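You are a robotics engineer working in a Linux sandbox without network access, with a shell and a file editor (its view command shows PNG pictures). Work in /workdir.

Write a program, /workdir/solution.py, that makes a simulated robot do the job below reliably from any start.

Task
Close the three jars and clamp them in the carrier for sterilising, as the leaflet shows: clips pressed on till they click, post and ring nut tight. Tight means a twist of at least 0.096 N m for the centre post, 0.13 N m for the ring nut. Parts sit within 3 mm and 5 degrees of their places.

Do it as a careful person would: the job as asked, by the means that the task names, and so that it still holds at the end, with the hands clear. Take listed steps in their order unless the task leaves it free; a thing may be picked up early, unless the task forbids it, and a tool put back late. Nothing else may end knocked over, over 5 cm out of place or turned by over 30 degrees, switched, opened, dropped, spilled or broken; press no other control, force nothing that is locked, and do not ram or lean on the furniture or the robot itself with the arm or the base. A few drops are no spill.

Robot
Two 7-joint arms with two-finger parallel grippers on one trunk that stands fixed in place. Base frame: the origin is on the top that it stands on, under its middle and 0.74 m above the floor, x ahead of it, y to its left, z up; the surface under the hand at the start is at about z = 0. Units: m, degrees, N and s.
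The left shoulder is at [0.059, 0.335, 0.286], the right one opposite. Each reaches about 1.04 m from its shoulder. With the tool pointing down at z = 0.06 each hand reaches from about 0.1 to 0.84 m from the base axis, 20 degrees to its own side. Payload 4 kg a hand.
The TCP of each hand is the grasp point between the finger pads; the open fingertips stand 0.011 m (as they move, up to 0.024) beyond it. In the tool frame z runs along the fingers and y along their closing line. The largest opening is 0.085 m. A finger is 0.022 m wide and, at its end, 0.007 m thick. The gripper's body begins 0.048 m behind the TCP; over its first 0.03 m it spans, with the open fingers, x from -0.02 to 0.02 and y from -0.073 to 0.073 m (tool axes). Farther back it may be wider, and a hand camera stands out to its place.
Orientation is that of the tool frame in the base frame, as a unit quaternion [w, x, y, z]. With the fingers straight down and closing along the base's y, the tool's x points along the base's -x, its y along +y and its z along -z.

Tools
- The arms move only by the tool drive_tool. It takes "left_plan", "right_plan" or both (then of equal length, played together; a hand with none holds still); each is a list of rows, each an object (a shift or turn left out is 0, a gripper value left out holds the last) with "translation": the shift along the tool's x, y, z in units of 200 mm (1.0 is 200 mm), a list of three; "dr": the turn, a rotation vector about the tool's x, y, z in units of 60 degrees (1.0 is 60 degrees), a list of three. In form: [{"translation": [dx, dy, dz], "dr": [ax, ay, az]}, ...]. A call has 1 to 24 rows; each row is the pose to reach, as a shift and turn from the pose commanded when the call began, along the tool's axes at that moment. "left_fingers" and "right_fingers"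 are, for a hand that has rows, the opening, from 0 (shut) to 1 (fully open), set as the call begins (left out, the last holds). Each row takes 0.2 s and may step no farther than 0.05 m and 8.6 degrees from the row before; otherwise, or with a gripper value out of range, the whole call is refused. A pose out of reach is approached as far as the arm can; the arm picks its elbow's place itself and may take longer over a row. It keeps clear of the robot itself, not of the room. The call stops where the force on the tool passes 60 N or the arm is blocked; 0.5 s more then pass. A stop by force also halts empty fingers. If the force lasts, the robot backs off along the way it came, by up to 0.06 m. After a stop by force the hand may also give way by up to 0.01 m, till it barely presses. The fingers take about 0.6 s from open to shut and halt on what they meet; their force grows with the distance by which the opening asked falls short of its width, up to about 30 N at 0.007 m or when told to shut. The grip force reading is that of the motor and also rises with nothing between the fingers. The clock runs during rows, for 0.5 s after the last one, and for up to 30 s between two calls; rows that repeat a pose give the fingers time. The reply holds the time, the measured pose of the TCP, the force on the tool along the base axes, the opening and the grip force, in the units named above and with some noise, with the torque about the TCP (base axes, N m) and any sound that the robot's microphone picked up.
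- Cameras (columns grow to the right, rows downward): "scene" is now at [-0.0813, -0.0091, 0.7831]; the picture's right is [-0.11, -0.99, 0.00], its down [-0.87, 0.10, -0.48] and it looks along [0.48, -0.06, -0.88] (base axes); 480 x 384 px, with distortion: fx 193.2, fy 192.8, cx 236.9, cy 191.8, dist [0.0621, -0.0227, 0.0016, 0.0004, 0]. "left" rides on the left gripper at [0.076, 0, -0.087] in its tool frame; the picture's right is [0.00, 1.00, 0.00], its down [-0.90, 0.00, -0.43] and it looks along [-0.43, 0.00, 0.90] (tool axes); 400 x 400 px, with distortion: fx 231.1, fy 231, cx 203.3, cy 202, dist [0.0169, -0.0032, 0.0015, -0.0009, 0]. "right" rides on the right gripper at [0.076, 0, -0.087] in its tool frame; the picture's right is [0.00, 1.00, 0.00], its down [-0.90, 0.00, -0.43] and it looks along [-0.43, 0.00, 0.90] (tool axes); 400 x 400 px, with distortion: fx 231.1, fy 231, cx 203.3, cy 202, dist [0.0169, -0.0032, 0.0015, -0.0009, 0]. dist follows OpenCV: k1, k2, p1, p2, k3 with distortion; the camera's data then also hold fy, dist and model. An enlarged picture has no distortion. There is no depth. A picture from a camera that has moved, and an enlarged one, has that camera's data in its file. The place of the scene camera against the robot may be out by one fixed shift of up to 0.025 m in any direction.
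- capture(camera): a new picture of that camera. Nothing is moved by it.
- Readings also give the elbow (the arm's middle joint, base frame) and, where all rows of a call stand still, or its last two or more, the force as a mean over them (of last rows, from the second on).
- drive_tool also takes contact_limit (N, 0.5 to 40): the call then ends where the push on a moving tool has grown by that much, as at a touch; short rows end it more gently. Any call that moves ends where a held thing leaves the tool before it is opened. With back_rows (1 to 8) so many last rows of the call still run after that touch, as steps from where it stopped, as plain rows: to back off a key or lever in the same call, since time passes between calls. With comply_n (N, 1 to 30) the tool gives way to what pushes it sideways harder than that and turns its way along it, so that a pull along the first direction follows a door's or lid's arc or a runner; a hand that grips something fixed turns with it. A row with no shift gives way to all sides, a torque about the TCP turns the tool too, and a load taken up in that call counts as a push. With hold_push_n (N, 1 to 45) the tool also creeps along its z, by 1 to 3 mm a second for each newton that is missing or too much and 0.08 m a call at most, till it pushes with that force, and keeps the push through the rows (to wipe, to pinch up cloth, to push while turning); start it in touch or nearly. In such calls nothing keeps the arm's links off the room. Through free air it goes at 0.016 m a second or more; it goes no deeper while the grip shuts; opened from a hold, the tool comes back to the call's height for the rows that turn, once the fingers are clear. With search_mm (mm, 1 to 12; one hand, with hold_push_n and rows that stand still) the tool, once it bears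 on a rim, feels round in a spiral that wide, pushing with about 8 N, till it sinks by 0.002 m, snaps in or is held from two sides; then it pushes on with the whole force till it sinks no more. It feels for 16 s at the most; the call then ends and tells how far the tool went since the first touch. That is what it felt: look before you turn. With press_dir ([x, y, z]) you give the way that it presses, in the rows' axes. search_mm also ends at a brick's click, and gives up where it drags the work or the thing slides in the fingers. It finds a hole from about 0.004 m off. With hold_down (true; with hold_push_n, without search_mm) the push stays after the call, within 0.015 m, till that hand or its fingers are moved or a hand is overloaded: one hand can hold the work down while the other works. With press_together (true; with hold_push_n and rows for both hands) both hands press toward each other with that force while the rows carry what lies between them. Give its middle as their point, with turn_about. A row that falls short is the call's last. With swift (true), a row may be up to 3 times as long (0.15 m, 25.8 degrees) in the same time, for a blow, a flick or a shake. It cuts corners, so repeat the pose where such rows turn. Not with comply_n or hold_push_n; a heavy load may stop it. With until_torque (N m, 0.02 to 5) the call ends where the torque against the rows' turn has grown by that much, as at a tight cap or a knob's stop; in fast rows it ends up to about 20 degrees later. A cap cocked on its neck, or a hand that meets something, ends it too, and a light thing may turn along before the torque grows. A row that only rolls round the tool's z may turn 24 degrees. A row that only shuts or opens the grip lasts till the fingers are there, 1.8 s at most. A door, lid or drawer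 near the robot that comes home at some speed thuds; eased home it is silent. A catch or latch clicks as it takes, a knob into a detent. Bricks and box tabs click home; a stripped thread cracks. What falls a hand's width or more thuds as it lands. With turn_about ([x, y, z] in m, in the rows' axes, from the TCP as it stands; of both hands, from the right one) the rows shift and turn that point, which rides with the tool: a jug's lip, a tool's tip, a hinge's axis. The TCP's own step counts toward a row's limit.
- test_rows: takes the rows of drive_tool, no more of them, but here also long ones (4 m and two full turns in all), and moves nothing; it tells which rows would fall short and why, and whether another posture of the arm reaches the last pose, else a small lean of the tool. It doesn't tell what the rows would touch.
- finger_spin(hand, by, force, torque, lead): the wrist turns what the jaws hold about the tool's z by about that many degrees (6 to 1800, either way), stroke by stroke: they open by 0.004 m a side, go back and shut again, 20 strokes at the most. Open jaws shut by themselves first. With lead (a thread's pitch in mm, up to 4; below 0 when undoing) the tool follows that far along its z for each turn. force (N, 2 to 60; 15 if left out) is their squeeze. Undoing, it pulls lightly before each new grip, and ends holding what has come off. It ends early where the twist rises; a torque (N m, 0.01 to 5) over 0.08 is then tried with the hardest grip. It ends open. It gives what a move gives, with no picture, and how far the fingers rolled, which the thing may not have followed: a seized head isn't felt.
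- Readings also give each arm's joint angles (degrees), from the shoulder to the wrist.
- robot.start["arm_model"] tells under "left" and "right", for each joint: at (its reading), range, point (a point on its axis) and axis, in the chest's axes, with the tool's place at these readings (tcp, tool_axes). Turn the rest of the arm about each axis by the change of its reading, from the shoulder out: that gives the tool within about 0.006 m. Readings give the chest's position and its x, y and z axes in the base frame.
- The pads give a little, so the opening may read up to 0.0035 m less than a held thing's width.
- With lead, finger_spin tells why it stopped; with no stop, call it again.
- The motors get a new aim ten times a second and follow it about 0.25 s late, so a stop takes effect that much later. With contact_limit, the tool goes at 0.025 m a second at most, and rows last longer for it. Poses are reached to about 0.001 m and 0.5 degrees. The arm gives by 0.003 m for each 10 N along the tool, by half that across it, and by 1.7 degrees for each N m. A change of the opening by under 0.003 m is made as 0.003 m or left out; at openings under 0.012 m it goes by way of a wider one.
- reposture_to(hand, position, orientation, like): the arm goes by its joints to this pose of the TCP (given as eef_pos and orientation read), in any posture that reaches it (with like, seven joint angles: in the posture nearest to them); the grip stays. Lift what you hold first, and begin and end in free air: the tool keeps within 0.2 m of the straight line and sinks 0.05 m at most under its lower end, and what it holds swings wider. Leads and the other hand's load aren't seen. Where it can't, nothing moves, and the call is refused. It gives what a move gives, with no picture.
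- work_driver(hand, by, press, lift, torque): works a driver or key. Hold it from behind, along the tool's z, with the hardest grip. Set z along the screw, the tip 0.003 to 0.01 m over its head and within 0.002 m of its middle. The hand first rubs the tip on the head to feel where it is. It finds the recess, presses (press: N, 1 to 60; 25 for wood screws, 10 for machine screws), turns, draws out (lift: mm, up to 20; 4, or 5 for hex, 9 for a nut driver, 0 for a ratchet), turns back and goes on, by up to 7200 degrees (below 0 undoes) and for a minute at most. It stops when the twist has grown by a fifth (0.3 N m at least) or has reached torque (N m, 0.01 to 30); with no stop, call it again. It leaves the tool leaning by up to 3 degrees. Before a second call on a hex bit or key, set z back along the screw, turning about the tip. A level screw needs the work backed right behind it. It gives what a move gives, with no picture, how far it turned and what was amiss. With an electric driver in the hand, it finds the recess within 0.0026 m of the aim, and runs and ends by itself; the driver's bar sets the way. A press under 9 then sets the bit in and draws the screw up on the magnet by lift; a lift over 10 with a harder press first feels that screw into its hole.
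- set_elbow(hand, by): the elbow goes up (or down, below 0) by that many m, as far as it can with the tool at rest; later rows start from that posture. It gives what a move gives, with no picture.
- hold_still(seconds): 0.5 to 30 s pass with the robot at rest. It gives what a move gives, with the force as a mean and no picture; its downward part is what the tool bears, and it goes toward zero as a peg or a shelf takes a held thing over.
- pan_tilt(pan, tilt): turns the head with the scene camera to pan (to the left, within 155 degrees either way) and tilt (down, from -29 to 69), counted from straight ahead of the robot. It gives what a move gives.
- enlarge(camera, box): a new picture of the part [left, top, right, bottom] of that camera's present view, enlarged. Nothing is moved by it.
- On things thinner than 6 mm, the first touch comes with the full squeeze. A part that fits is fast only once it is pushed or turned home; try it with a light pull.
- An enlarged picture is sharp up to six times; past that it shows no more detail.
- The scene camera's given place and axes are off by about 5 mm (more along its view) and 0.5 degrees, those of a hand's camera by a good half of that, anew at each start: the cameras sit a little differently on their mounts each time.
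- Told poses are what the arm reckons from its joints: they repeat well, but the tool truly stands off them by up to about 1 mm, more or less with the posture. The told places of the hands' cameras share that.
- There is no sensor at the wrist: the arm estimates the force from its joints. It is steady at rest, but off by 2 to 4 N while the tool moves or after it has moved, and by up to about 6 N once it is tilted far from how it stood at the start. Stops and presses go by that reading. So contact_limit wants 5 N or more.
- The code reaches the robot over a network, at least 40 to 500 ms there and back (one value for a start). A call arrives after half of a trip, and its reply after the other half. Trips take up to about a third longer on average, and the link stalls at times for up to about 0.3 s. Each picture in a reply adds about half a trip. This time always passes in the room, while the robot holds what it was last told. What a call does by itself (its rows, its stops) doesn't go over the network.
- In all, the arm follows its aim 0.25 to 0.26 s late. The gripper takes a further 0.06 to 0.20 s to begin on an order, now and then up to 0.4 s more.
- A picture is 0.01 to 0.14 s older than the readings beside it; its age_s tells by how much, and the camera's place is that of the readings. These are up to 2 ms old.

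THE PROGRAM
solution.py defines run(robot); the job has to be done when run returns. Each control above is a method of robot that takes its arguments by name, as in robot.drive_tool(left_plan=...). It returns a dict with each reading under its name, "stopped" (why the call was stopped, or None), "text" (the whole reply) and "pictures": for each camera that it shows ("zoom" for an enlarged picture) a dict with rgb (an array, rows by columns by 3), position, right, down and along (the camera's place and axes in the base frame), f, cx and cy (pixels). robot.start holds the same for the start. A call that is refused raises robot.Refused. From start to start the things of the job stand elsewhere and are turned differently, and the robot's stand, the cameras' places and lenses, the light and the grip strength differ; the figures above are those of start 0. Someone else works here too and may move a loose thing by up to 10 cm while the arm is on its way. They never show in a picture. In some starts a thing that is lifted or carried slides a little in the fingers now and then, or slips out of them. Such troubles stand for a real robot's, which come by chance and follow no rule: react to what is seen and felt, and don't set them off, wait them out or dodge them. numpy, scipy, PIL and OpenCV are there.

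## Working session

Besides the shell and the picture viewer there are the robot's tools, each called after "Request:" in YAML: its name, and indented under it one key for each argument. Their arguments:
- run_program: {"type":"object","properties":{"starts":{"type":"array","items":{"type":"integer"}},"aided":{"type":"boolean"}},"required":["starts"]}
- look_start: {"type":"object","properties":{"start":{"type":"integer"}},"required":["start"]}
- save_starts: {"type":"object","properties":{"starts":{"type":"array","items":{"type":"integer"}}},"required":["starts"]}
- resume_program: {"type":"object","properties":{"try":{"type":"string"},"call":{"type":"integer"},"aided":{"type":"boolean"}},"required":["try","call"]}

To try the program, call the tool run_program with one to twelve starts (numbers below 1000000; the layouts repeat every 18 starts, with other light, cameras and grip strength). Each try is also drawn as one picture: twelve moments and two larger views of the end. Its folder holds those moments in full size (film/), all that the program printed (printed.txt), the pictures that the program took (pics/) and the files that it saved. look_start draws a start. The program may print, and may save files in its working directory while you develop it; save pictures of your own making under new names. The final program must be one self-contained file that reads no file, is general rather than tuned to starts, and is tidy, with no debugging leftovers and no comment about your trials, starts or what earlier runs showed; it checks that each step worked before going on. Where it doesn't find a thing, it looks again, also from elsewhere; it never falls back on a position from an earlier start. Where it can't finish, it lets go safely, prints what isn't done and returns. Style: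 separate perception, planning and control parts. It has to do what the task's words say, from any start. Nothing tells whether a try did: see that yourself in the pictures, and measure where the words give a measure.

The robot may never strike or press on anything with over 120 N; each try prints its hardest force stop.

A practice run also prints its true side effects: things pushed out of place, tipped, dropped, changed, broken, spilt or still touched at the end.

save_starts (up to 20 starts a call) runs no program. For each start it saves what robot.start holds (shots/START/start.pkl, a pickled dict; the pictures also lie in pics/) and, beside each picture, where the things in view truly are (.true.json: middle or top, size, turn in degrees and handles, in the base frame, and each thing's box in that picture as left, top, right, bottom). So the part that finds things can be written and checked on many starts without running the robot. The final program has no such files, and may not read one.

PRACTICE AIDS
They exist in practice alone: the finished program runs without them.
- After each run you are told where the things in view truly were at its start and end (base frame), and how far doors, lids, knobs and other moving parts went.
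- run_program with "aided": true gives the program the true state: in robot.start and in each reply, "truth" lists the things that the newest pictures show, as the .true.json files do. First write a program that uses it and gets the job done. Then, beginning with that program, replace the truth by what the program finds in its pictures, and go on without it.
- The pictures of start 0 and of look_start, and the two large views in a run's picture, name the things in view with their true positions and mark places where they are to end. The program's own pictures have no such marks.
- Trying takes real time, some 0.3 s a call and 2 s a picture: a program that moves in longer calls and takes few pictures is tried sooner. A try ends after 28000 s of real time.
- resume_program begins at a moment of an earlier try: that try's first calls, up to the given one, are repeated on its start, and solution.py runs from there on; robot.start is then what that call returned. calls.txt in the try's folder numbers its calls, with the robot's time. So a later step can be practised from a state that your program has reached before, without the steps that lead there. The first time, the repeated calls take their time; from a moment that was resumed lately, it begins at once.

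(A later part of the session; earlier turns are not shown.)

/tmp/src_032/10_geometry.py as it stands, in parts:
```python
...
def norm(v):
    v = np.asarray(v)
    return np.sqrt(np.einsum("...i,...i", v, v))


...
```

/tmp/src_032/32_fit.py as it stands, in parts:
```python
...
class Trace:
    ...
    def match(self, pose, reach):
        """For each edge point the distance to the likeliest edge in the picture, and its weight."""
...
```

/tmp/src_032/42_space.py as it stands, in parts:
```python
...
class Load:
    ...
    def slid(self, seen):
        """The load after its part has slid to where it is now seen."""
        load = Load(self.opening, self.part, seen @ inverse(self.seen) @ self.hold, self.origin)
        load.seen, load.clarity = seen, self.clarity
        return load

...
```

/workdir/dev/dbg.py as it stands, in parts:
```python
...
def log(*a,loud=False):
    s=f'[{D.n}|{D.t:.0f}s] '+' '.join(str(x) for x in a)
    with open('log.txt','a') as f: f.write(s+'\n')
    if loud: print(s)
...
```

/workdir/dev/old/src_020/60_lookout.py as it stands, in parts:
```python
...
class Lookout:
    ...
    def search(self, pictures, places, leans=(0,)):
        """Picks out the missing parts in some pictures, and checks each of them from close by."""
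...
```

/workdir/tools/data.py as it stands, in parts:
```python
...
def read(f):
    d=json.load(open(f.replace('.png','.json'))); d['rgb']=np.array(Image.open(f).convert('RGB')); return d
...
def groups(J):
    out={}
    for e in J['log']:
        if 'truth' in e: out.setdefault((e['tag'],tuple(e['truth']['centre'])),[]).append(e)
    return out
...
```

```bash
cd /workdir; cat > tools/holdstat.py <<'EOF'
import re,glob,collections
import numpy as np
rows=[]
pat=re.compile(r'\[(\d+)\|.*fit held_(\w+) ([\d.]+)/(\d+) c([\d.]+) \(([-\d.]+),([-\d.]+),([-\d.]+)\|y([-\d.]+) t([\d.]+)\).*TRUE\(([-\d]+),([-\d]+),([-\d]+)\|y([-\d]+) t(\d+)')
for f in sorted(glob.glob('/workdir/runs/03[0-9]_start*/log.txt')+glob.glob('/workdir/runs/027_start*/log.txt')):
    L=open(f).read().split('\n'); groups=collections.OrderedDict(); hold=set(); slid=set()
    for l in L:
        m=pat.match(l)
        if m: groups.setdefault(int(m[1]),[]).append(m)
        if 'measure_hold' in l: hold.add(int(l[1:l.index('|')]))
        if 'SLID' in l: slid.add(int(l[1:l.index('|')]))
    for n,g in groups.items():
        if n in hold: c0=float(g[-1][5]); s0=float(g[-1][3]); continue
        best=max(g,key=lambda m:float(m[5])); 
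        rows.append((g[0][2],f.split('/')[3].replace('_start',':')+'[%d'%n,c0,float(g[0][5]),float(best[5]),n in slid,s0,float(g[0][3]),float(g[1][3]),int(g[1][4])))
for k in sorted({r[0] for r in rows}):
    R=sorted([r for r in rows if r[0]==k],key=lambda r:r[4]/max(r[2],0.01))
    print(k,len(R),'c0 med %.2f'%np.median([r[2] for r in R]),'ratio pct',np.percentile([r[4]/max(r[2],.01) for r in R],[1,5,25,50]).round(2),'score ratio pct',np.percentile([r[8]/max(r[6],.01) for r in R],[1,5,25,50]).round(2))
    for r in R[:4]: print('    ',r[1:])
    print('   low score:',[(r[1],r[6],r[8],r[5]) for r in sorted(R,key=lambda r:r[8]/r[6])[:6]])
EOF
python3 tools/holdstat.py
```

```text
clip 537 c0 med 1.06 ratio pct [0.78 0.83 0.92 1.  ] score ratio pct [0.78 0.87 0.92 0.96]
     ('033:61[893', 0.99, 0.08, 0.25, False, 0.66, 0.16, 0.13, 213)
     ('033:61[888', 0.99, 0.16, 0.28, False, 0.66, 0.21, 0.23, 190)
     ('030:22[962', 1.18, 0.84, 0.84, False, 0.77, 0.74, 0.75, 226)
     ('033:128[1120', 1.23, 0.88, 0.89, False, 0.83, 0.75, 0.76, 227)
   low score: [('033:61[893', 0.66, 0.13, False), ('033:61[888', 0.66, 0.23, False), ('030:102[827', 0.75, 0.35, True), ('027:57[714', 0.81, 0.62, False), ('027:54[762', 0.76, 0.59, False), ('033:22[830', 0.85, 0.66, False)]
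holder 80 c0 med 1.05 ratio pct [0.63 0.71 0.92 0.99] score ratio pct [0.79 0.86 0.93 0.96]
     ('033:133[1325', 1.04, 0.61, 0.64, False, 0.81, 0.71, 0.72, 221)
     ('027:55[980', 1.07, 0.68, 0.68, False, 0.79, 0.74, 0.74, 214)
     ('027:78[1002', 0.87, 0.57, 0.58, False, 0.71, 0.56, 0.56, 313)
     ('033:133[1321', 1.04, 0.72, 0.72, False, 0.81, 0.75, 0.76, 220)
   low score: [('027:78[1002', 0.71, 0.56, False), ('027:78[1006', 0.71, 0.56, False), ('033:128[1195', 0.78, 0.65, False), ('033:128[1187', 0.78, 0.65, True), ('027:74[1145', 0.74, 0.64, False), ('030:102[906', 0.74, 0.64, True)]
jar 377 c0 med 1.39 ratio pct [0.78 0.89 0.99 1.04] score ratio pct [0.82 0.89 0.95 0.98]
     ('030:107[496', 1.07, 0.57, 0.57, False, 0.6, 0.54, 0.42, 552)
     ('030:98[423', 0.92, 0.5, 0.5, False, 0.51, 0.48, 0.39, 562)
     ('030:70[367', 1.01, 0.66, 0.7, False, 0.43, 0.42, 0.46, 625)
     ('030:61[456', 1.73, 1.35, 1.35, False, 0.68, 0.55, 0.56, 756)
   low score: [('030:107[496', 0.6, 0.42, False), ('030:98[423', 0.51, 0.39, False), ('033:132[343', 0.66, 0.53, False), ('030:61[452', 0.68, 0.55, False), ('030:61[456', 0.68, 0.56, False), ('027:78[344', 0.58, 0.48, False)]
lid 240 c0 med 1.10 ratio pct [0.36 0.53 0.79 0.88] score ratio pct [0.66 0.75 0.84 0.89]
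     ('030:102[571', 1.14, 0.08, 0.13, False, 0.63, 0.45, 0.5, 512)
     ('033:22[666', 1.08, 0.24, 0.24, False, 0.61, 0.53, 0.54, 396)
     ('033:133[938', 1.15, 0.41, 0.41, False, 0.65, 0.56, 0.56, 526)
     ('033:22[641', 1.35, 0.5, 0.51, False, 0.79, 0.63, 0.63, 528)
   low score: [('033:133[989', 0.67, 0.42, False), ('030:102[619', 0.67, 0.43, False), ('027:55[570', 0.72, 0.47, False), ('030:102[623', 0.67, 0.45, False), ('027:55[566', 0.72, 0.5, False), ('027:75[737', 0.6, 0.42, False)]
nut 146 c0 med 0.93 ratio pct [0.54 0.9  0.99 1.05] score ratio pct [0.74 0.85 0.93 0.99]
     ('033:108[892', 0.93, 0.38, 0.44, False, 0.81, 0.5, 0.59, 63)
     ('033:108[897', 0.93, 0.38, 0.45, False, 0.81, 0.49, 0.67, 62)
     ('033:108[880', 0.93, 0.41, 0.56, True, 0.81, 0.54, 0.62, 54)
     ('033:108[875', 0.93, 0.34, 0.71, True, 0.81, 0.33, 0.38, 98)
   low score: [('033:108[875', 0.81, 0.38, True), ('033:108[892', 0.81, 0.59, False), ('030:105[1231', 0.85, 0.65, False), ('033:108[880', 0.81, 0.62, True), ('030:98[1055', 0.76, 0.6, False), ('030:104[962', 0.8, 0.65, False)]
post 105 c0 med 1.18 ratio pct [0.78 0.8  0.89 0.93] score ratio pct [0.76 0.85 0.91 0.96]
     ('027:78[254', 1.19, 0.88, 0.91, False, 0.74, 0.54, 0.63, 171)
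     ('033:129[504', 1.13, 0.88, 0.88, False, 0.76, 0.59, 0.57, 184)
     ('030:104[260', 1.1, 0.81, 0.86, False, 0.73, 0.47, 0.56, 176)
     ('030:103[251', 1.08, 0.85, 0.85, False, 0.71, 0.59, 0.63, 189)
   low score: [('033:129[504', 0.76, 0.57, False), ('033:129[500', 0.76, 0.58, False), ('030:104[260', 0.73, 0.56, False), ('030:104[256', 0.73, 0.57, False), ('030:70[268', 0.77, 0.65, False), ('033:127[260', 0.8, 0.68, False)]
seal 294 c0 med 1.02 ratio pct [0.52 0.74 0.93 1.01] score ratio pct [0.69 0.74 0.81 0.87]
     ('027:76[562', 0.33, 0.09, 0.11, False, 0.65, 0.49, 0.64, 36)
     ('033:132[860', 1.06, 0.18, 0.45, False, 0.78, 0.25, 0.36, 274)
     ('030:98[604', 0.22, 0.07, 0.1, False, 0.56, 0.54, 0.58, 36)
     ('033:132[849', 1.06, 0.31, 0.56, True, 0.78, 0.34, 0.51, 274)
   low score: [('033:132[860', 0.78, 0.36, False), ('033:132[849', 0.78, 0.51, True), ('027:72[500', 0.79, 0.53, False), ('030:105[710', 0.8, 0.55, False), ('033:61[539', 0.81, 0.56, False), ('027:78[526', 0.84, 0.59, False)]
```

```bash
cd /workdir; python3 - <<'EOF'
import re,glob
import numpy as np
S={}
for f in glob.glob('/workdir/runs/03[0-9]_start*/log.txt'):
    L=open(f).read().split('\n')
    for i,l in enumerate(L):
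        m=re.search(r'\] DONE (lid|seal|holder|jar) ',l)
        if m:
            for k in range(i-1,i-4,-1):
                g=re.search(r'fit %s ([\d.]+)/(\d+) c([\d.]+) .* d \[(.*)\] ([\d.]+)'%m[1],L[k])
                if g: S.setdefault(m[1],[]).append((float(g[1]),float(g[3]),np.linalg.norm([float(v) for v in g[4].split()]),float(g[5]))); break
for k,v in S.items():
    v=np.array(v); print(k,len(v)); print(np.percentile(v,[0,5,50,95,100],axis=0).round(2).T)
EOF
grep -h "identify lid" runs/0[23]*_start*/log.txt | grep -E "TRUE\([0-9]+,-?[0-9]+,(9[0-9]|10[0-9])\|" | cut -c1-150 | head
```

```text
jar 72
[[0.43 0.46 0.6  0.68 0.71]
 [0.7  0.8  1.33 1.5  1.58]
 [1.32 1.49 2.52 3.49 3.85]
 [0.1  0.2  0.65 3.15 3.4 ]]
seal 56
[[0.55 0.69 0.74 0.78 0.85]
 [0.64 0.98 1.06 1.15 1.17]
 [0.3  0.73 1.49 2.86 3.2 ]
 [0.7  1.45 2.4  3.   3.2 ]]
lid 51
[[0.5  0.52 0.71 0.79 0.81]
 [0.22 0.26 0.52 1.08 1.13]
 [0.14 0.4  0.99 1.74 2.21]
 [0.1  0.2  0.5  1.55 1.9 ]]
holder 15
[[0.55 0.59 0.68 0.8  0.83]
 [0.86 0.9  1.11 1.21 1.24]
 [0.24 0.28 0.71 1.49 1.58]
 [0.   0.14 0.6  1.03 1.1 ]]
```

```bash
cd /workdir && ls src dev tools && wc -l src/* && cat src/80_job.py
```

```text
dev:
all.py
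dbg.py
entry.py
exp_nut.py
exp_seal.py
inj.py
old
solution_fallback.py
survey.py
swivel.py

src:
00_head.py
10_geometry.py
20_parts.py
30_picture.py
32_fit.py
34_search.py
40_kin.py
42_space.py
44_views.py
46_grips.py
48_moves.py
50_arm.py
60_lookout.py
70_handler.py
80_job.py
90_run.py

tools:
boards.pkl
cal22.py
cam.py
data.py
dev6.py
ed.py
elbow.py
entry.py
ev.sh
final.py
fitik.py
gates.py
gates2.py
gripcheck.py
h2.py
handfind.py
hits.py
holdstat.py
idents.py
inv.py
jars.py
lg.sh
lint.py
mock.py
mont.py
moved.py
pc2.py
plancheck.py
push.py
py.sh
rank.py
red.py
red2.py
red3.py
red4.py
red5.py
red6.py
rl.py
sealmc.py
sh.sh
sightcheck.py
sizes.py
st.py
startcheck.py
stats.sh
sw1.py
sw2.py
sw3.py
sw4.py
t1.py
t2.py
t3.py
t4.py
t5.py
track.py
truths.py
viz.py
    36 src/00_head.py
   229 src/10_geometry.py
    94 src/20_parts.py
   114 src/30_picture.py
   129 src/32_fit.py
   223 src/34_search.py
   108 src/40_kin.py
   418 src/42_space.py
    52 src/44_views.py
   110 src/46_grips.py
   263 src/48_moves.py
   230 src/50_arm.py
   356 src/60_lookout.py
   153 src/70_handler.py
   186 src/80_job.py
    14 src/90_run.py
  2715 total
# ======================================================================================
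# Control: the job
# ======================================================================================

POST_TORQUE, NUT_TORQUE = 0.18, 0.3
THREAD_PITCH, POST_THREAD, NUT_THREAD = 1.25 * MM, 5 * MM, 7.5 * MM
SEAL_PUSHES, CLIP_PUSHES = (15, 30), (15, 25, 35, 35, 45, 45, 45, 25, 10, 2)


class Fitter:
    """Fits a part that hangs lined up over its seat, each kind in its own way, and makes sure that it is home."""

    def __init__(self, handler):
        self.handler, self.lookout = handler, handler.lookout

    def fit(self, move):
        arm, part, seat = move.arm, move.part, move.seat
        goal = self.handler.line_up(move)
        ways = {POST: self.screw_post, JAR: self.slip_on, SEAL: self.roll_seal, LID: self.seat_lid,
                CLIP: self.press_clip, HOLDER: self.slip_on, NUT: self.screw_nut}
        ways[part.kind](arm, goal)
        self.handler.let_go(arm, move.grip.opening)
        part.pose, part.fitted = goal, True
        try:
            if part.kind is SEAL:
                self.press_seal(part)
            if part.kind in (JAR, SEAL, HOLDER):
                self.lookout.check_seat(part)
        except Setback:
            part.fitted, part.lost = False, True
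            raise
        seat.part = part

    def slip_on(self, arm, goal):
        self.handler.insert(arm, goal, 3 * MM)

    def roll_seal(self, arm, goal):
        way = way_in(SEAL, goal) @ inverse(arm.load.hold)
        arm.move(way[0], step=5 * MM)
        if arm.drive(polyline(way, step=2.5 * MM, angle=2.5), contact_limit=20)["stopped"]:
            raise Setback("the seal catches on the jar's neck")

    def press_seal(self, seal):
        """A seal clings to the neck and stays askew, so the fingertips press it down twice, crosswise."""
        for push in SEAL_PUSHES:
            if max(self.handler.press(seal, grips, push) for grips in SEAL_PRESSES) < 2 * MM:
                return
        raise Setback("the seal does not go down")

    def seat_lid(self, arm, goal):
        if self.handler.insert(arm, goal, 5 * MM) > 1.5 * MM and self.handler.lower(arm, goal, 15) > 3 * MM:
            raise Setback("the lid does not come down on its seal")

    def press_clip(self, arm, goal):
        """Presses ever harder till the clip clicks, and eases off if it does not."""
        clicks = arm.link.clicks
        self.handler.insert(arm, goal, 6 * MM)
        spot = arm.tool[:3, 3]
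        for push in CLIP_PUSHES:
            if arm.link.clicks == clicks:
                arm.bear_down(push, spot)
        if arm.link.clicks == clicks:
            raise Setback("the clip does not click")

    def start_thread(self, arm, goal, thread):
        """Sets the load on its stud, with the tool along it."""
        self.handler.insert(arm, goal, thread + 4 * MM)
        load, tool = arm.load, arm.aim
        if pitch(tool) > 1.5 or norm(load.hold[:2, 3]) > 2 * MM:
            arm.stay(1, opening=load.opening + 0.012)
            arm.move(frame(np.r_[load.part.pose[:2, 3], tool[2, 3]], tool[:3, 1], -Z), step=2 * MM, settle=1)
            arm.load = Load(load.opening, load.part, inverse(arm.tool) @ load.part.pose, load.origin)

    @staticmethod
    def tighten(stroke, thread):
        """Makes strokes, telling each how far there is still to turn, till the twist ends three in a row.

        Returns the angle, and whether that came at the thread's end.
        """
        turned, stops, full = 0, 0, 360 * thread / THREAD_PITCH
        while stops < 3 and turned < full + 720:
            angle, stopped = stroke(0 if stops else full - turned)
            turned += max(angle, 5)
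            stops = stops + 1 if stopped and angle < 10 else int(stopped)
        return turned, stops == 3 and turned > full - 540

    def screw_post(self, arm, goal):
        self.start_thread(arm, goal, POST_THREAD)
        turned, tight = self.tighten(lambda _: arm.spin(720, THREAD_PITCH, torque=POST_TORQUE), POST_THREAD)
        if not tight:
            while turned > -360 and not arm.holds(arm.load.opening):
                turned -= max(abs(arm.spin(-720, THREAD_PITCH)[0]), 90)
            arm.close_on(arm.load.opening)
            raise Setback("the post does not screw down")

    @staticmethod
    def turn_nut(arm, axis, angle, step, torque):
        """Takes a fresh hold of the nut's ring, half a turn back if the wrist needs that, and turns it by up to angle.

        Returns how far it turned, and whether the twist ended that.
        """
        way = np.sign(angle)
        if arm.kinematics.roll_room(arm.posture, way) < 100:
            arm.stay(1, opening=0.05)
            arm.wind(axis, -180 * way, 7.5)
        else:
            arm.stay(1, opening=0.016)
        if not arm.close_on(arm.load.opening):
            raise Setback("the fingers did not close on the nut's ring")
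        before, angle = arm.tool, way * np.clip(arm.kinematics.roll_room(arm.posture, way) - 15, 30, abs(angle))
        stopped = arm.wind(axis, angle, step, THREAD_PITCH, until_torque=torque)["stopped"]
        return gap(before, arm.tool)[1], bool(stopped)

    def screw_nut(self, arm, goal):
        """Runs the nut down in long strokes, and does the last half turn slowly, so that its twist is felt in time."""
        def stroke(left):
            if left > 210:
                return self.turn_nut(arm, axis, min(left - 170, 170), 7.1, 1.5 * NUT_TORQUE)
            return self.turn_nut(arm, axis, 54, 2.25, NUT_TORQUE)

        self.start_thread(arm, goal, NUT_THREAD)
        axis = arm.load.part.pose[:3, 3]
        turned, tight = self.tighten(stroke, NUT_THREAD)
        if not tight:
            while turned > -180:
                turned -= max(self.turn_nut(arm, axis, -170, 7.1, 1.0)[0], 30)
            raise Setback("the nut does not screw down")


class Job:
    """Fills the seats one after the other, and recovers from what goes wrong."""

    MOVES, DEAD_ENDS = 12, 3

    def __init__(self, robot):
        self.link = Link(robot)
        self.crew = Crew(self.link, find_board(self.link))
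        self.lookout, self.planner = Lookout(self.crew), Planner(self.crew.space)
        self.handler = Handler(self.crew, self.lookout)
        self.fitter, self.seats = Fitter(self.handler), assembly(self.lookout.carrier)

    def open_seats(self):
        return [seat for seat in self.seats if not seat.part]

    def next_move(self):
        """Plans a move for the first open seat; where there is none, the parts in question are to be measured anew."""
        if self.lookout.carrier.lost:
            self.lookout.check_carrier()
            for seat in self.seats:
                seat.part = seat.part if seat.part and seat.part.fitted else None
        seat = self.open_seats()[0]
        self.lookout.find_again(seat.kind)
        try:
            return self.planner.next_move(seat)
        except Unreachable:
            for part in self.crew.space.loose(seat.kind):
                part.lost = True
            raise

    def make(self, move):
        try:
            self.handler.pick(move)
            if move.seat:
                self.fitter.fit(move)
            else:
                self.handler.set_down(move.arm, move.goals)
        except Setback as setback:
            print(f"Setback: {setback}.")
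            self.planner.shun(move)
            self.handler.clear_hand(move.arm)

    def do(self):
        while seats := self.open_seats():
            if seats[0].moves == self.MOVES:
                raise Setback(f"the {seats[0].kind.name} could not be fitted")
            seats[0].moves += 1
            self.make(persist(self.next_move, tries=self.DEAD_ENDS))

    def wind_up(self):
        """Leaves both hands empty and out of the way."""
        for arm in self.crew.arms:
            with contextlib.suppress(Setback):
                self.handler.clear_hand(arm)
                self.crew.send_to_rest(arm)
```

```bash
cd /workdir && cat src/70_handler.py
```

```text
# ======================================================================================
# Control: picking and placing
# ======================================================================================

TOUCH = 6.0


class Handler:
    """Takes parts up and sets them down."""

    PROBES = [0 * X] + [radius * MM * heading(angle + 30 * ring) for ring, radius in enumerate((1.1, 2.2))
                        for angle in (0, 180, 60, 240, 120, 300)]

    def __init__(self, crew, lookout):
        self.crew, self.space, self.lookout = crew, crew.space, lookout

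    def pick(self, move):
        """Takes the part of a move and lifts it a little."""
        arm, part, grip = self.crew.call_on(move.arm), move.part, move.grip
        arm.set_opening(grip.opening)
        arm.go(*move.way)
        self.lookout.confirm(arm, part)
        try:
            self.close_in(arm, part, grip)
        except Setback:
            self.let_go(arm, grip.opening)
            raise
        self.lookout.measure_hold(arm, part, grip.width)
        arm.move(lifted(arm.aim, 0.025), step=0.008)
        self.check_hold(arm)

    def close_in(self, arm, part, grip):
        tool = part.pose @ grip.approach
        reply = arm.drive(polyline([arm.aim, backed_off(tool, 0.8 * BACK_OFF), tool], step=0.01), contact_limit=8)
        if reply["stopped"] and gap(arm.tool, tool)[0] > 2 * MM:
            self.lookout.doubt(tool[:3, 3])
            raise Setback(f"the hand met something on its way to the {part.kind.name}")
        arm.true_up(tool)
        if part.kind is SEAL and nearest(self.space.ground, carry(tool, arm.load.corners)).min() < 1.5 * MM:
            arm.move(lifted(tool, -4 * MM), step=1 * MM, contact_limit=TOUCH)
        if not arm.close_on(grip.width):
            part.lost = True
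            raise Setback(f"the fingers did not close on the {part.kind.name}")
        part.pose = tool @ inverse(grip.pose)

    @staticmethod
    def feel_hold(arm):
        part = arm.load.part
        part.pose = arm.tool @ arm.load.hold
        if not arm.holds(arm.load.opening):
            raise Setback(f"the {part.kind.name} has slipped out")

    def check_hold(self, arm):
        """Makes sure that the load is still in the fingers, and follows it where it has slid."""
        self.feel_hold(arm)
        self.lookout.follow_hold(arm)

    def carry_to(self, arm, goals, seat=None):
        """Brings the load above the first goal at which it can be set down, and returns that goal."""
        for goal in goals:
            with contextlib.suppress(Unreachable):
                arm.go(*way_down(goal, inverse(arm.load.hold), seat))
                self.check_hold(arm)
                return goal
        raise Setback(f"there is no free way with the {arm.load.part.kind.name}")

    def lower(self, arm, goal, force=TOUCH):
        """Lowers the load onto a goal till it touches, and returns by how much it stays above."""
        tool = goal @ inverse(arm.load.hold)
        touched = arm.move(lifted(tool, -8 * MM), step=3 * MM, contact_limit=force)["stopped"]
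        self.feel_hold(arm)
        height = arm.tool[2, 3] - tool[2, 3]
        if not touched and height < -4 * MM:
            raise Setback(f"the {arm.load.part.kind.name} finds nothing to rest on")
        return height

    @staticmethod
    def let_go(arm, opening):
        if arm.load.part:
            arm.load.part.held = False
        arm.set_opening(opening)
        arm.move(backed_off(arm.aim), step=0.015)

    def set_down(self, arm, goals):
        """Sets the load down, to be looked at again as it has come to rest."""
        part, goal = arm.load.part, self.carry_to(arm, goals)
        if self.lower(arm, goal) > 8 * MM:
            self.lookout.doubt(goal[:3, 3])
        self.let_go(arm, min(arm.load.opening + 0.02, FULL_OPENING))
        part.lost = True

    def line_up(self, move):
        """Brings the load just over its seat, by pictures of both, and returns the pose in which it is to end."""
        arm, seat = move.arm, move.seat
        self.carry_to(arm, move.goals, seat)
        self.lookout.sight(arm, seat.support())
        goal = seat.nearest_pose(arm.load.part.pose)
        above = lifted(goal, seat.rise + 4 * MM)
        arm.move(above @ inverse(arm.load.hold), step=0.008, settle=1)
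        self.check_hold(arm)
        distance, angle = gap(inverse(arm.load.hold), move.grip.pose)
        if distance > 8 * MM or angle > 10:
            raise Setback(f"the {seat.kind.name} has slid too far in the fingers")
        arm.true_up(above @ inverse(arm.load.hold))
        return goal

    def insert(self, arm, goal, slack):
        """Lowers the lined-up load to within slack of a goal, and returns by how much it stays above.

        Where it catches, it is tried a little to each side.
        """
        above = arm.aim
        for offset in self.PROBES:
            if offset.any():
                arm.drive([above, shift(offset) @ above])
            if (height := self.lower(arm, shift(offset) @ goal)) < slack:
                return height
        raise Setback(f"the {arm.load.part.kind.name} does not go down")

    def press(self, part, grips, force):
        """Bears on a part with the fingertips, set as in one of some grips; returns by how much they stay above."""
        for arm in self.space.arms_for(part.middle()):
            for grip in sorted(grips, key=lambda grip: gap(arm.aim, part.pose @ grip.pose)[1]):
                tool = part.pose @ grip.pose
                with contextlib.suppress(Unreachable):
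                    self.crew.call_on(arm).set_opening(grip.width)
                    arm.go(above := lifted(tool, 0.013), tool)
                    arm.true_up(above)
                    arm.stay(7, hold_push_n=force)
                    height = arm.tool[2, 3] - tool[2, 3]
                    self.let_go(arm, grip.width + 4 * MM)
                    return height
        raise Unreachable(f"no hand gets over the {part.kind.name}")

    def clear_hand(self, arm):
        """After a setback: puts what the hand still holds back where it came from, or else down where it is."""
        load = arm.load
        if not load.part:
            return
        if arm.holds(load.opening):
            with contextlib.suppress(Setback):
                arm.move(lifted(arm.aim, 0.03), step=0.01, contact_limit=20)
                self.check_hold(arm)
                return self.set_down(arm, [load.origin])
        if arm.holds(load.opening):
            arm.move(lifted(arm.aim, -arm.aim[2, 3]), step=0.01, contact_limit=TOUCH)
        load.part.pose, load.part.held, load.part.lost = arm.tool @ load.hold, False, True
        arm.set_opening(min(load.opening + 0.012, FULL_OPENING))
        tools = arm.aim[None]
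        if arm.load.lowest(tools)[0] < self.space.clutter() + 0.01 or self.space.hand_room(tools, arm.load)[0] < 0.025:
            arm.move(backed_off(arm.aim), step=0.015, contact_limit=10)
```

```bash
cd /workdir && cat src/60_lookout.py
```

```text
# ======================================================================================
# Control: looking for the parts
# ======================================================================================

WIDE_REACHES = (4 * MM, 3 * MM, 2 * MM, 1 * MM, 0.6 * MM, 0.4 * MM)
LOW_LEVEL = 0.8 * BOARD_TOP
PROOF, LIKENESS = 0.72, 0.55
CLOSE, FAR = 0.255, 0.32


def overviews(link, target):
    """Pictures of the table for which no arm is moved: from the head, if it has a camera, and from the hands."""
    for name, pan in (("scene", None), ("left", None), ("right", None), ("scene", 20), ("scene", -20)):
        if name == "scene" and "head pan, tilt" not in link.readings:
            continue
        if pan:
            link.call("pan_tilt", pan=pan, tilt=60)
        camera = Camera(link.call("capture", camera=name)["pictures"][name])
        reply = link.call("enlarge", camera=name, box=camera.window(np.eye(4), target, 0.46))
        yield Picture(reply["pictures"]["zoom"], camera)


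def find_board(link):
    """Roughly where the board lies, judged by the carrier on it."""
    places, best = grid(ticks(0.2, 0.6, PATCH), ticks(-0.32, 0.24, PATCH), (BOARD_TOP,)), (0, None)
    for picture in overviews(link, places.mean(0)):
        best = max([best] + sightings(CARRIER, Scan([picture], 4 * MM), places), key=lambda sighting: sighting[0])
        if best[0] > 0.38:
            break
    if best[0] < 0.3:
        raise Setback("the carrier is not to be seen")
    return shift(best[1][:3, 3] - CARRIER_ON_BOARD[:3, 3])


def patches_round(point, reach, levels):
    across = ticks(-reach, reach, PATCH)
    return grid(point[0] + across, point[1] + across, levels)


def slide_axes(tool):
    """Axes in which a load slips: y is the closing line, and z leads down between the pads."""
    closing = tool[:3, 1]
    return frame(tool[:3, 3], closing, closing[2] * closing - Z)


def slips(tool, pose):
    """Poses into which a load may have slipped: down between the pads, or turned about their closing line."""
    return ([shift(depth * MM * slide_axes(tool)[:3, 2]) @ pose for depth in (5, 10, 15, 20)]
            + [turned_about(pose, tool[:3, 3], tool[:3, 1], angle) for angle in (-24, -12, 12, 24)])


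class Lookout:
    """Finds the parts with the hands' cameras and keeps their poses up to date."""

    TILES = [(0.19, 0.093), (0, 0.093), (-0.19, 0.093), (-0.19, 0.28), (0, 0.28), (0.19, 0.28)]
    FALSE_LEADS = 2

    def __init__(self, crew):
        self.crew, self.space = crew, crew.space
        self.carrier = Part(CARRIER, self.space.board @ CARRIER_ON_BOARD)
        self.carrier.fitted = self.carrier.lost = True
        self.carrier_gauged = self.carrier_checked = False
        self.space.parts.append(self.carrier)
        self.last_seen, self.inspected = {}, []

    def arm_for(self, point):
        return self.crew.call_on(self.space.arms_for(point)[0])

    def views(self, arm, target, radius, height, count, yaws=itertools.repeat(range(0, 360, 30))):
        """Pictures of a ball from directions far apart, as many of them as the arm can take."""
        pictures = []
        for _, choice in zip(range(count), yaws):
            used = [unit(picture.pose[:3, 3] - target) for picture in pictures[-2:]]
            with contextlib.suppress(Setback):
                pictures.append(arm.view(target, radius, height, direction_cost=apart_from(used), yaws=choice))
        return pictures

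    def blockers(self, point, without=()):
        """The solids of the parts that may hide a point."""
        return [solid for part in self.space.parts if not (part.lost or part in without)
                and norm(part.middle() - point) < part.kind.radius + 0.1 for solid in part.placed(part.kind.opaque)]

    def fit(self, part, pictures, ties, guess=None, **options):
        guess = part.pose if guess is None else guess
        return Fit(part.kind, guess, pictures, ties, blockers=self.blockers(part.middle(), [part]), **options)

    def find_carrier(self, arm):
        """Finds the carrier near where it was. If it has clearly moved, what is fitted to it has gone along."""
        was = self.carrier.pose
        pictures = self.views(arm, was[:3, 3], 0.16, FAR, 2)
        for _, pose in sightings(CARRIER, Scan(pictures, 3 * MM), patches_round(was[:3, 3], 0.12, (BOARD_TOP,)))[:3]:
            pose = pose @ turn(Z, 120 * round(turn_vector(pose, was)[2] / 120))
            fit = Fit(CARRIER, pose, pictures, STANDING, WIDE_REACHES)
            if fit.score > 0.2:
                distance, angle = gap(was, fit.pose)
                for part in self.space.parts:
                    if part.fitted and (distance > 3 * MM or angle > 5):
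                        part.pose = fit.pose @ inverse(was) @ part.pose
                self.carrier.lost, self.carrier_gauged, self.carrier_checked = False, False, True
                return
        raise Setback("the carrier is not to be seen")

    def calibrate(self, arm):
        """Finds how the hand's camera truly sits, from views of the carrier from all sides.

        The first arm to do so gauges the carrier's place, and the other's readings are brought in line with that.
        """
        if self.carrier.lost:
            self.find_carrier(arm)
        yaws = [[arm.sign * yaw + change for change in (0, 30, -30)] for yaw in (0, 90, 180, 270)]
        pictures = self.views(arm, self.carrier.middle(), 0.105, CLOSE, 4, yaws)
        ties = leeway((5, 5, 0.01), (0.01, 0.01, 5))
        fit = Fit(CARRIER, self.carrier.pose, pictures, ties, WIDE_REACHES, calibrate=True)
        if fit.score < 0.3:
            arm.camera.error, self.carrier.lost = np.eye(4), True
            raise Setback("the carrier does not show clearly")
        if self.carrier_gauged:
            arm.recentre(self.carrier.pose[:3, 3] - fit.pose[:3, 3])
        else:
            self.carrier.pose = fit.pose
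        self.carrier_gauged, self.carrier_checked = True, False

    def tiles(self, arm):
        """Pictures that cover the arm's half of the table."""
        pictures = []
        for x, y in self.TILES:
            target = carry(self.space.board, (x, arm.sign * y, 0.015))
            pictures += self.views(arm, target, 0.15, FAR, 1, [range(0, 360, 90)])
        if not pictures:
            raise Setback(f"the {arm.side} camera gets no view of the table")
        arm.camera.cast = colour_cast(pictures, self.space.board)
        return pictures

    def table_patches(self):
        return carry(self.space.board, grid(ticks(-0.24, 0.32, PATCH), ticks(-0.4, 0.4, PATCH), (LOW_LEVEL,)))

    def survey(self):
        """Measures the table and finds every part on it."""
        arms = sorted(self.crew.arms, key=lambda arm: norm(arm.tool[:2, 3] - self.carrier.pose[:2, 3]))
        persist(self.find_carrier, arms[0])
        self.space.furnish(self.carrier.pose @ inverse(CARRIER_ON_BOARD))
        if not self.space.in_booth(arms[1].tool[:3, 3]):
            persist(self.crew.bring_in, arms[1])
        pictures = []
        for arm in arms:
            persist(self.calibrate, persist(self.crew.call_on, arm))
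            pictures += persist(self.tiles, arm)
        self.space.furnish(Fit(BOARD, self.carrier.pose @ inverse(CARRIER_ON_BOARD), pictures, STANDING).pose)
        with contextlib.suppress(Setback):
            self.comb(pictures, self.table_patches(), 14)

    def missing(self, kind):
        return STOCK[kind] - sum(part.kind is kind and not part.lost for part in self.space.parts)

    def vacant(self, kind, pose):
        """Whether a part could lie at a pose: in the booth, and not inside something else."""
        points, middle = carry(pose, kind.outline), carry(pose, kind.middle)
        room = np.minimum(nearest(self.space.solids() + self.space.columns, points), self.space.furniture_room(points))
        return (self.space.in_booth(middle) and (room < -1.5 * MM).mean() < 0.15
                and all(norm(part.middle() - middle) > 0.012 for part in self.space.loose(*STOCK)))

    def comb(self, pictures, places, visits):
        """Looks for the missing parts: where pictures from afar seem to show them, then at the likeliest places."""
        leads = self.follow_leads(Scan(pictures, 2.5 * MM), places)
        places = [place for place in places if self.space.in_booth(place) and self.space.furniture_room(place) > 0.01]
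        for kind in filter(self.missing, STOCK):
            for place in sorted(places, key=lambda place: -self.promise(kind, place, leads[kind]))[:visits]:
                if self.missing(kind):
                    self.inspect(kind, place)

    def comb_table(self):
        if any(map(self.missing, STOCK)):
            arms = self.space.arms_for(self.carrier.middle())
            pictures = [picture for arm in arms for picture in self.tiles(self.crew.call_on(arm))]
            self.comb(pictures, self.table_patches(), 14)

    def follow_leads(self, scan, places):
        """Examines the likeliest sightings of the missing parts from close by; returns all sightings of each kind."""
        leads, queues, nominees = {}, {}, []

        def nominate(kind):
            pose = next(queues[kind], None)
            if pose is not None:
                nominees.append(Part(kind, pose))
                self.space.parts.append(nominees[-1])
                scan.blank(nominees[-1])

        for part in self.space.standing():
            scan.blank(part)
        for kind in filter(self.missing, STOCK):
            leads[kind] = sightings(kind, scan, places)
            poses = filter(functools.partial(self.vacant, kind), (pose for _, pose in leads[kind]))
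            queues[kind] = itertools.islice(poses, self.missing(kind) + self.FALSE_LEADS)
            for _ in range(self.missing(kind)):
                nominate(kind)
        while nominees:
            hand = self.crew.at_work().tool[:3, 3]
            part = min(nominees, key=lambda part: norm(part.middle() - hand)
                       + self.space.arms_for(part.middle())[0].resting)
            nominees.remove(part)
            if not self.examine(part):
                nominate(part.kind)
        return leads

    def promise(self, kind, place, leads):
        """How likely a part lies round a place: by the sightings there, by where it or its like was, by past visits."""
        ratings = [rating for rating, pose in leads if norm((carry(pose, kind.middle) - place)[:2]) < 0.6 * PATCH]
        hints = [self.last_seen[kind]] if kind in self.last_seen else [part.middle() for part in self.space.loose(kind)]
        visits = sum(norm(place - other) < PATCH / 2 for other in self.inspected)
        return max(ratings, default=0.1) - min((norm((hint - place)[:2]) for hint in hints), default=0) - 0.3 * visits

    def inspect(self, kind, place):
        """Searches one patch from close by, also for a part that leans or lies on something."""
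        self.inspected.append(place)
        levels = [2, 9, 16, 23] + [88, 95, 102] * any(
            part.fitted and part.kind is JAR and norm((part.middle() - place)[:2]) < PATCH for part in self.space.parts)
        pictures = self.close_views(place + 0.015 * Z, PATCH)
        scan = Scan(pictures, 2 * MM)
        for part in self.space.loose(*STOCK):
            scan.blank(part)
        found = sightings(kind, scan, grid(place[:1], place[1:2], np.array(levels) * MM), (0, 13, 26))
        for pose in itertools.islice(filter(functools.partial(self.vacant, kind), (pose for _, pose in found)), 2):
            part = Part(kind, pose)
            fit = self.identify(part, pictures)
            if clarity(fit) > LIKENESS and self.missing(kind):
                self.space.parts.append(Part(kind, fit.pose))
                self.examine(self.space.parts[-1])

    def close_views(self, point, radius):
        for arm in self.space.arms_for(point):
            with contextlib.suppress(Setback):
                pictures = self.views(self.crew.call_on(arm), point, radius, CLOSE, 3)
                if len(pictures) > 1:
                    return pictures
        return []

    def identify(self, part, pictures):
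        point = np.r_[part.middle()[:2], max(part.foot(), 0.012 if part.kind is SEAL else 0.005)]
        return best_fit(part.kind, point, pictures, self.blockers(point, [part]))

    def examine(self, part):
        """Measures a part anew from close by, and tells whether it is there; if not, it is struck off."""
        kind, pictures = part.kind, self.close_views(part.middle(), part.kind.radius + 0.015)
        fit = self.identify(part, pictures) if pictures else None
        others = [other for other in self.space.standing([part]) if other.kind is kind]
        if not fit or clarity(fit) < PROOF or any(coincide(kind, other.pose, fit.pose) for other in others):
            self.space.parts.remove(part)
            return False
        part.pose, part.lost = self.space.settled(kind, fit.pose), False
        on_sticks = kind is SEAL and part.tilt() < 1 and abs(part.foot() - BOARD_TOP - STICK_HEIGHT) < 1 * MM
        if on_sticks and all(norm(sticks.middle() - part.middle()) > 0.04 for sticks in self.space.loose(STICKS)):
            self.space.parts.append(Part(STICKS, part.pose))
        return True

    def check_carrier(self):
        """Finds the carrier again. A jar that no longer stands in its ring is lost, with all that was on it."""
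        self.find_carrier(self.arm_for(self.carrier.middle()))
        for jar in [part for part in self.space.parts if part.fitted and part.kind is JAR]:
            pictures = self.close_views(jar.middle(), JAR.radius + 0.015)
            if pictures and clarity(self.fit(jar, pictures, leeway(2, 2))) < LIKENESS:
                for part in self.space.parts:
                    if part.fitted and norm((part.middle() - jar.middle())[:2]) < 0.02:
                        part.fitted, part.lost = False, True

    def find_again(self, kind):
        """Looks for the lost parts where they were, round there, then all over the table; one of a kind is needed."""
        lost = [part for part in self.space.parts if part.lost]
        for part in lost:
            part.pose = self.space.landing(part.kind, part.pose)
        gone = [part for part in lost if not self.examine(part)]
        for part in gone:
            if self.missing(part.kind):
                self.last_seen[part.kind] = point = np.r_[part.middle()[:2], 0.015]
                pictures = self.views(self.arm_for(point), point, 0.15, FAR, 2)
                self.comb(pictures, patches_round(point, 0.12, (LOW_LEVEL,)), 6)
        if gone or not self.space.loose(kind):
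            self.comb_table()
        if not self.space.loose(kind):
            raise Setback(f"no {kind.name} is to be seen")

    def doubt(self, point):
        """Has the loose parts round a point looked for again."""
        for part in self.space.loose(*STOCK):
            part.lost = norm(part.middle() - point) < 0.16

    def glance(self, part, picture):
        """Fits a part to one picture; returns the fit and the part's pose, whose height one picture does not tell."""
        fit = self.fit(part, [picture], NUDGED)
        return fit, lifted(fit.pose, part.pose[2, 3] - fit.pose[2, 3])

    def confirm(self, arm, part):
        """Checks, from where the hand is, that a part still lies where it did, and brings its pose up to date."""
        fit, pose = self.glance(part, arm.shoot(part.middle(), part.kind.radius + 0.01))
        distance, angle = gap(part.pose, pose)
        if clarity(fit) < LIKENESS or distance > 4 * MM or angle > 5:
            part.lost = True
            raise Setback(f"the {part.kind.name} is not where it was")
        part.pose = pose

    def sight(self, arm, part):
        """Measures a part of the assembly from where the hand is, or from a little aside where the load hides it.

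        If it does not show clearly, the carrier is in doubt, unless that has just been checked.
        """
        here, checked, self.carrier_checked = arm.aim, self.carrier_checked, False
        for aside in (0, 0.025, -0.025):
            if not aside or arm.sidestep(lifted(here @ shift(0, aside, 0), 0.01)):
                arm.load.part.pose = arm.tool @ arm.load.hold
                fit, pose = self.glance(part, arm.shoot(part.middle(), part.kind.radius + 0.005))
                if aside:
                    arm.move(here)
                if fit.score > (0.25 if checked else 0.37) and fit.support > 40:
                    part.pose = pose
                    return
        if not checked:
            self.carrier.lost = True
            raise Setback(f"the {part.kind.name} does not show where it should be")

    def fit_load(self, arm, picture, guess):
        return self.fit(arm.load.part, [picture], leeway((1.5, 0.3, 10), (1, 6, 1), slide_axes(arm.tool)), guess)

    def measure_hold(self, arm, part, width):
        """Measures a part that the fingers have closed on, while its support still tells its height and lean."""
        picture = arm.shoot(part.middle(), part.kind.radius + 0.01)
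        part.pose, part.held = self.glance(part, picture)[1], True
        arm.load = Load(width, part, inverse(arm.tool) @ part.pose, part.pose)
        fit = self.fit_load(arm, picture, part.pose)
        arm.load.seen, arm.load.clarity = inverse(arm.tool) @ fit.pose, clarity(fit)

    def follow_hold(self, arm):
        """Where the load has clearly moved in the picture, moves its hold by as much."""
        load, part = arm.load, arm.load.part
        picture = arm.shoot(part.middle(), part.kind.radius + 0.015)
        still = self.fit(part, [picture], leeway(0.1, 0.1), arm.tool @ load.seen, reaches=Fit.REACHES[-1:])
        slid = self.fit_load(arm, picture, still.guess)
        if clarity(slid) < 0.75 * load.clarity:
            others = [self.fit_load(arm, picture, guess) for guess in slips(arm.tool, still.guess)]
            slid = max(slid, *others, key=clarity)
        if clarity(slid) > max(1.2 * clarity(still), LIKENESS):
            seen = inverse(arm.tool) @ slid.pose
            arm.load = load.slid(seen)
            part.pose = arm.tool @ arm.load.hold

    def shows_in_place(self, part, pictures):
        fit = self.fit(part, pictures, leeway(4, 6))
        distance, angle = gap(part.pose, fit.pose)
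        return fit.score > 0.4 and distance < 5 * MM and angle < 3.5

    def check_seat(self, part):
        """Makes sure that a part just let go lies as it should; in doubt, it is looked at from all sides."""
        ball = part.middle(), part.kind.radius + 0.01
        if not (self.shows_in_place(part, [self.crew.at_work().shoot(*ball)])
                or self.shows_in_place(part, self.close_views(*ball))):
            raise Setback(f"the {part.kind.name} does not lie as it should")
```

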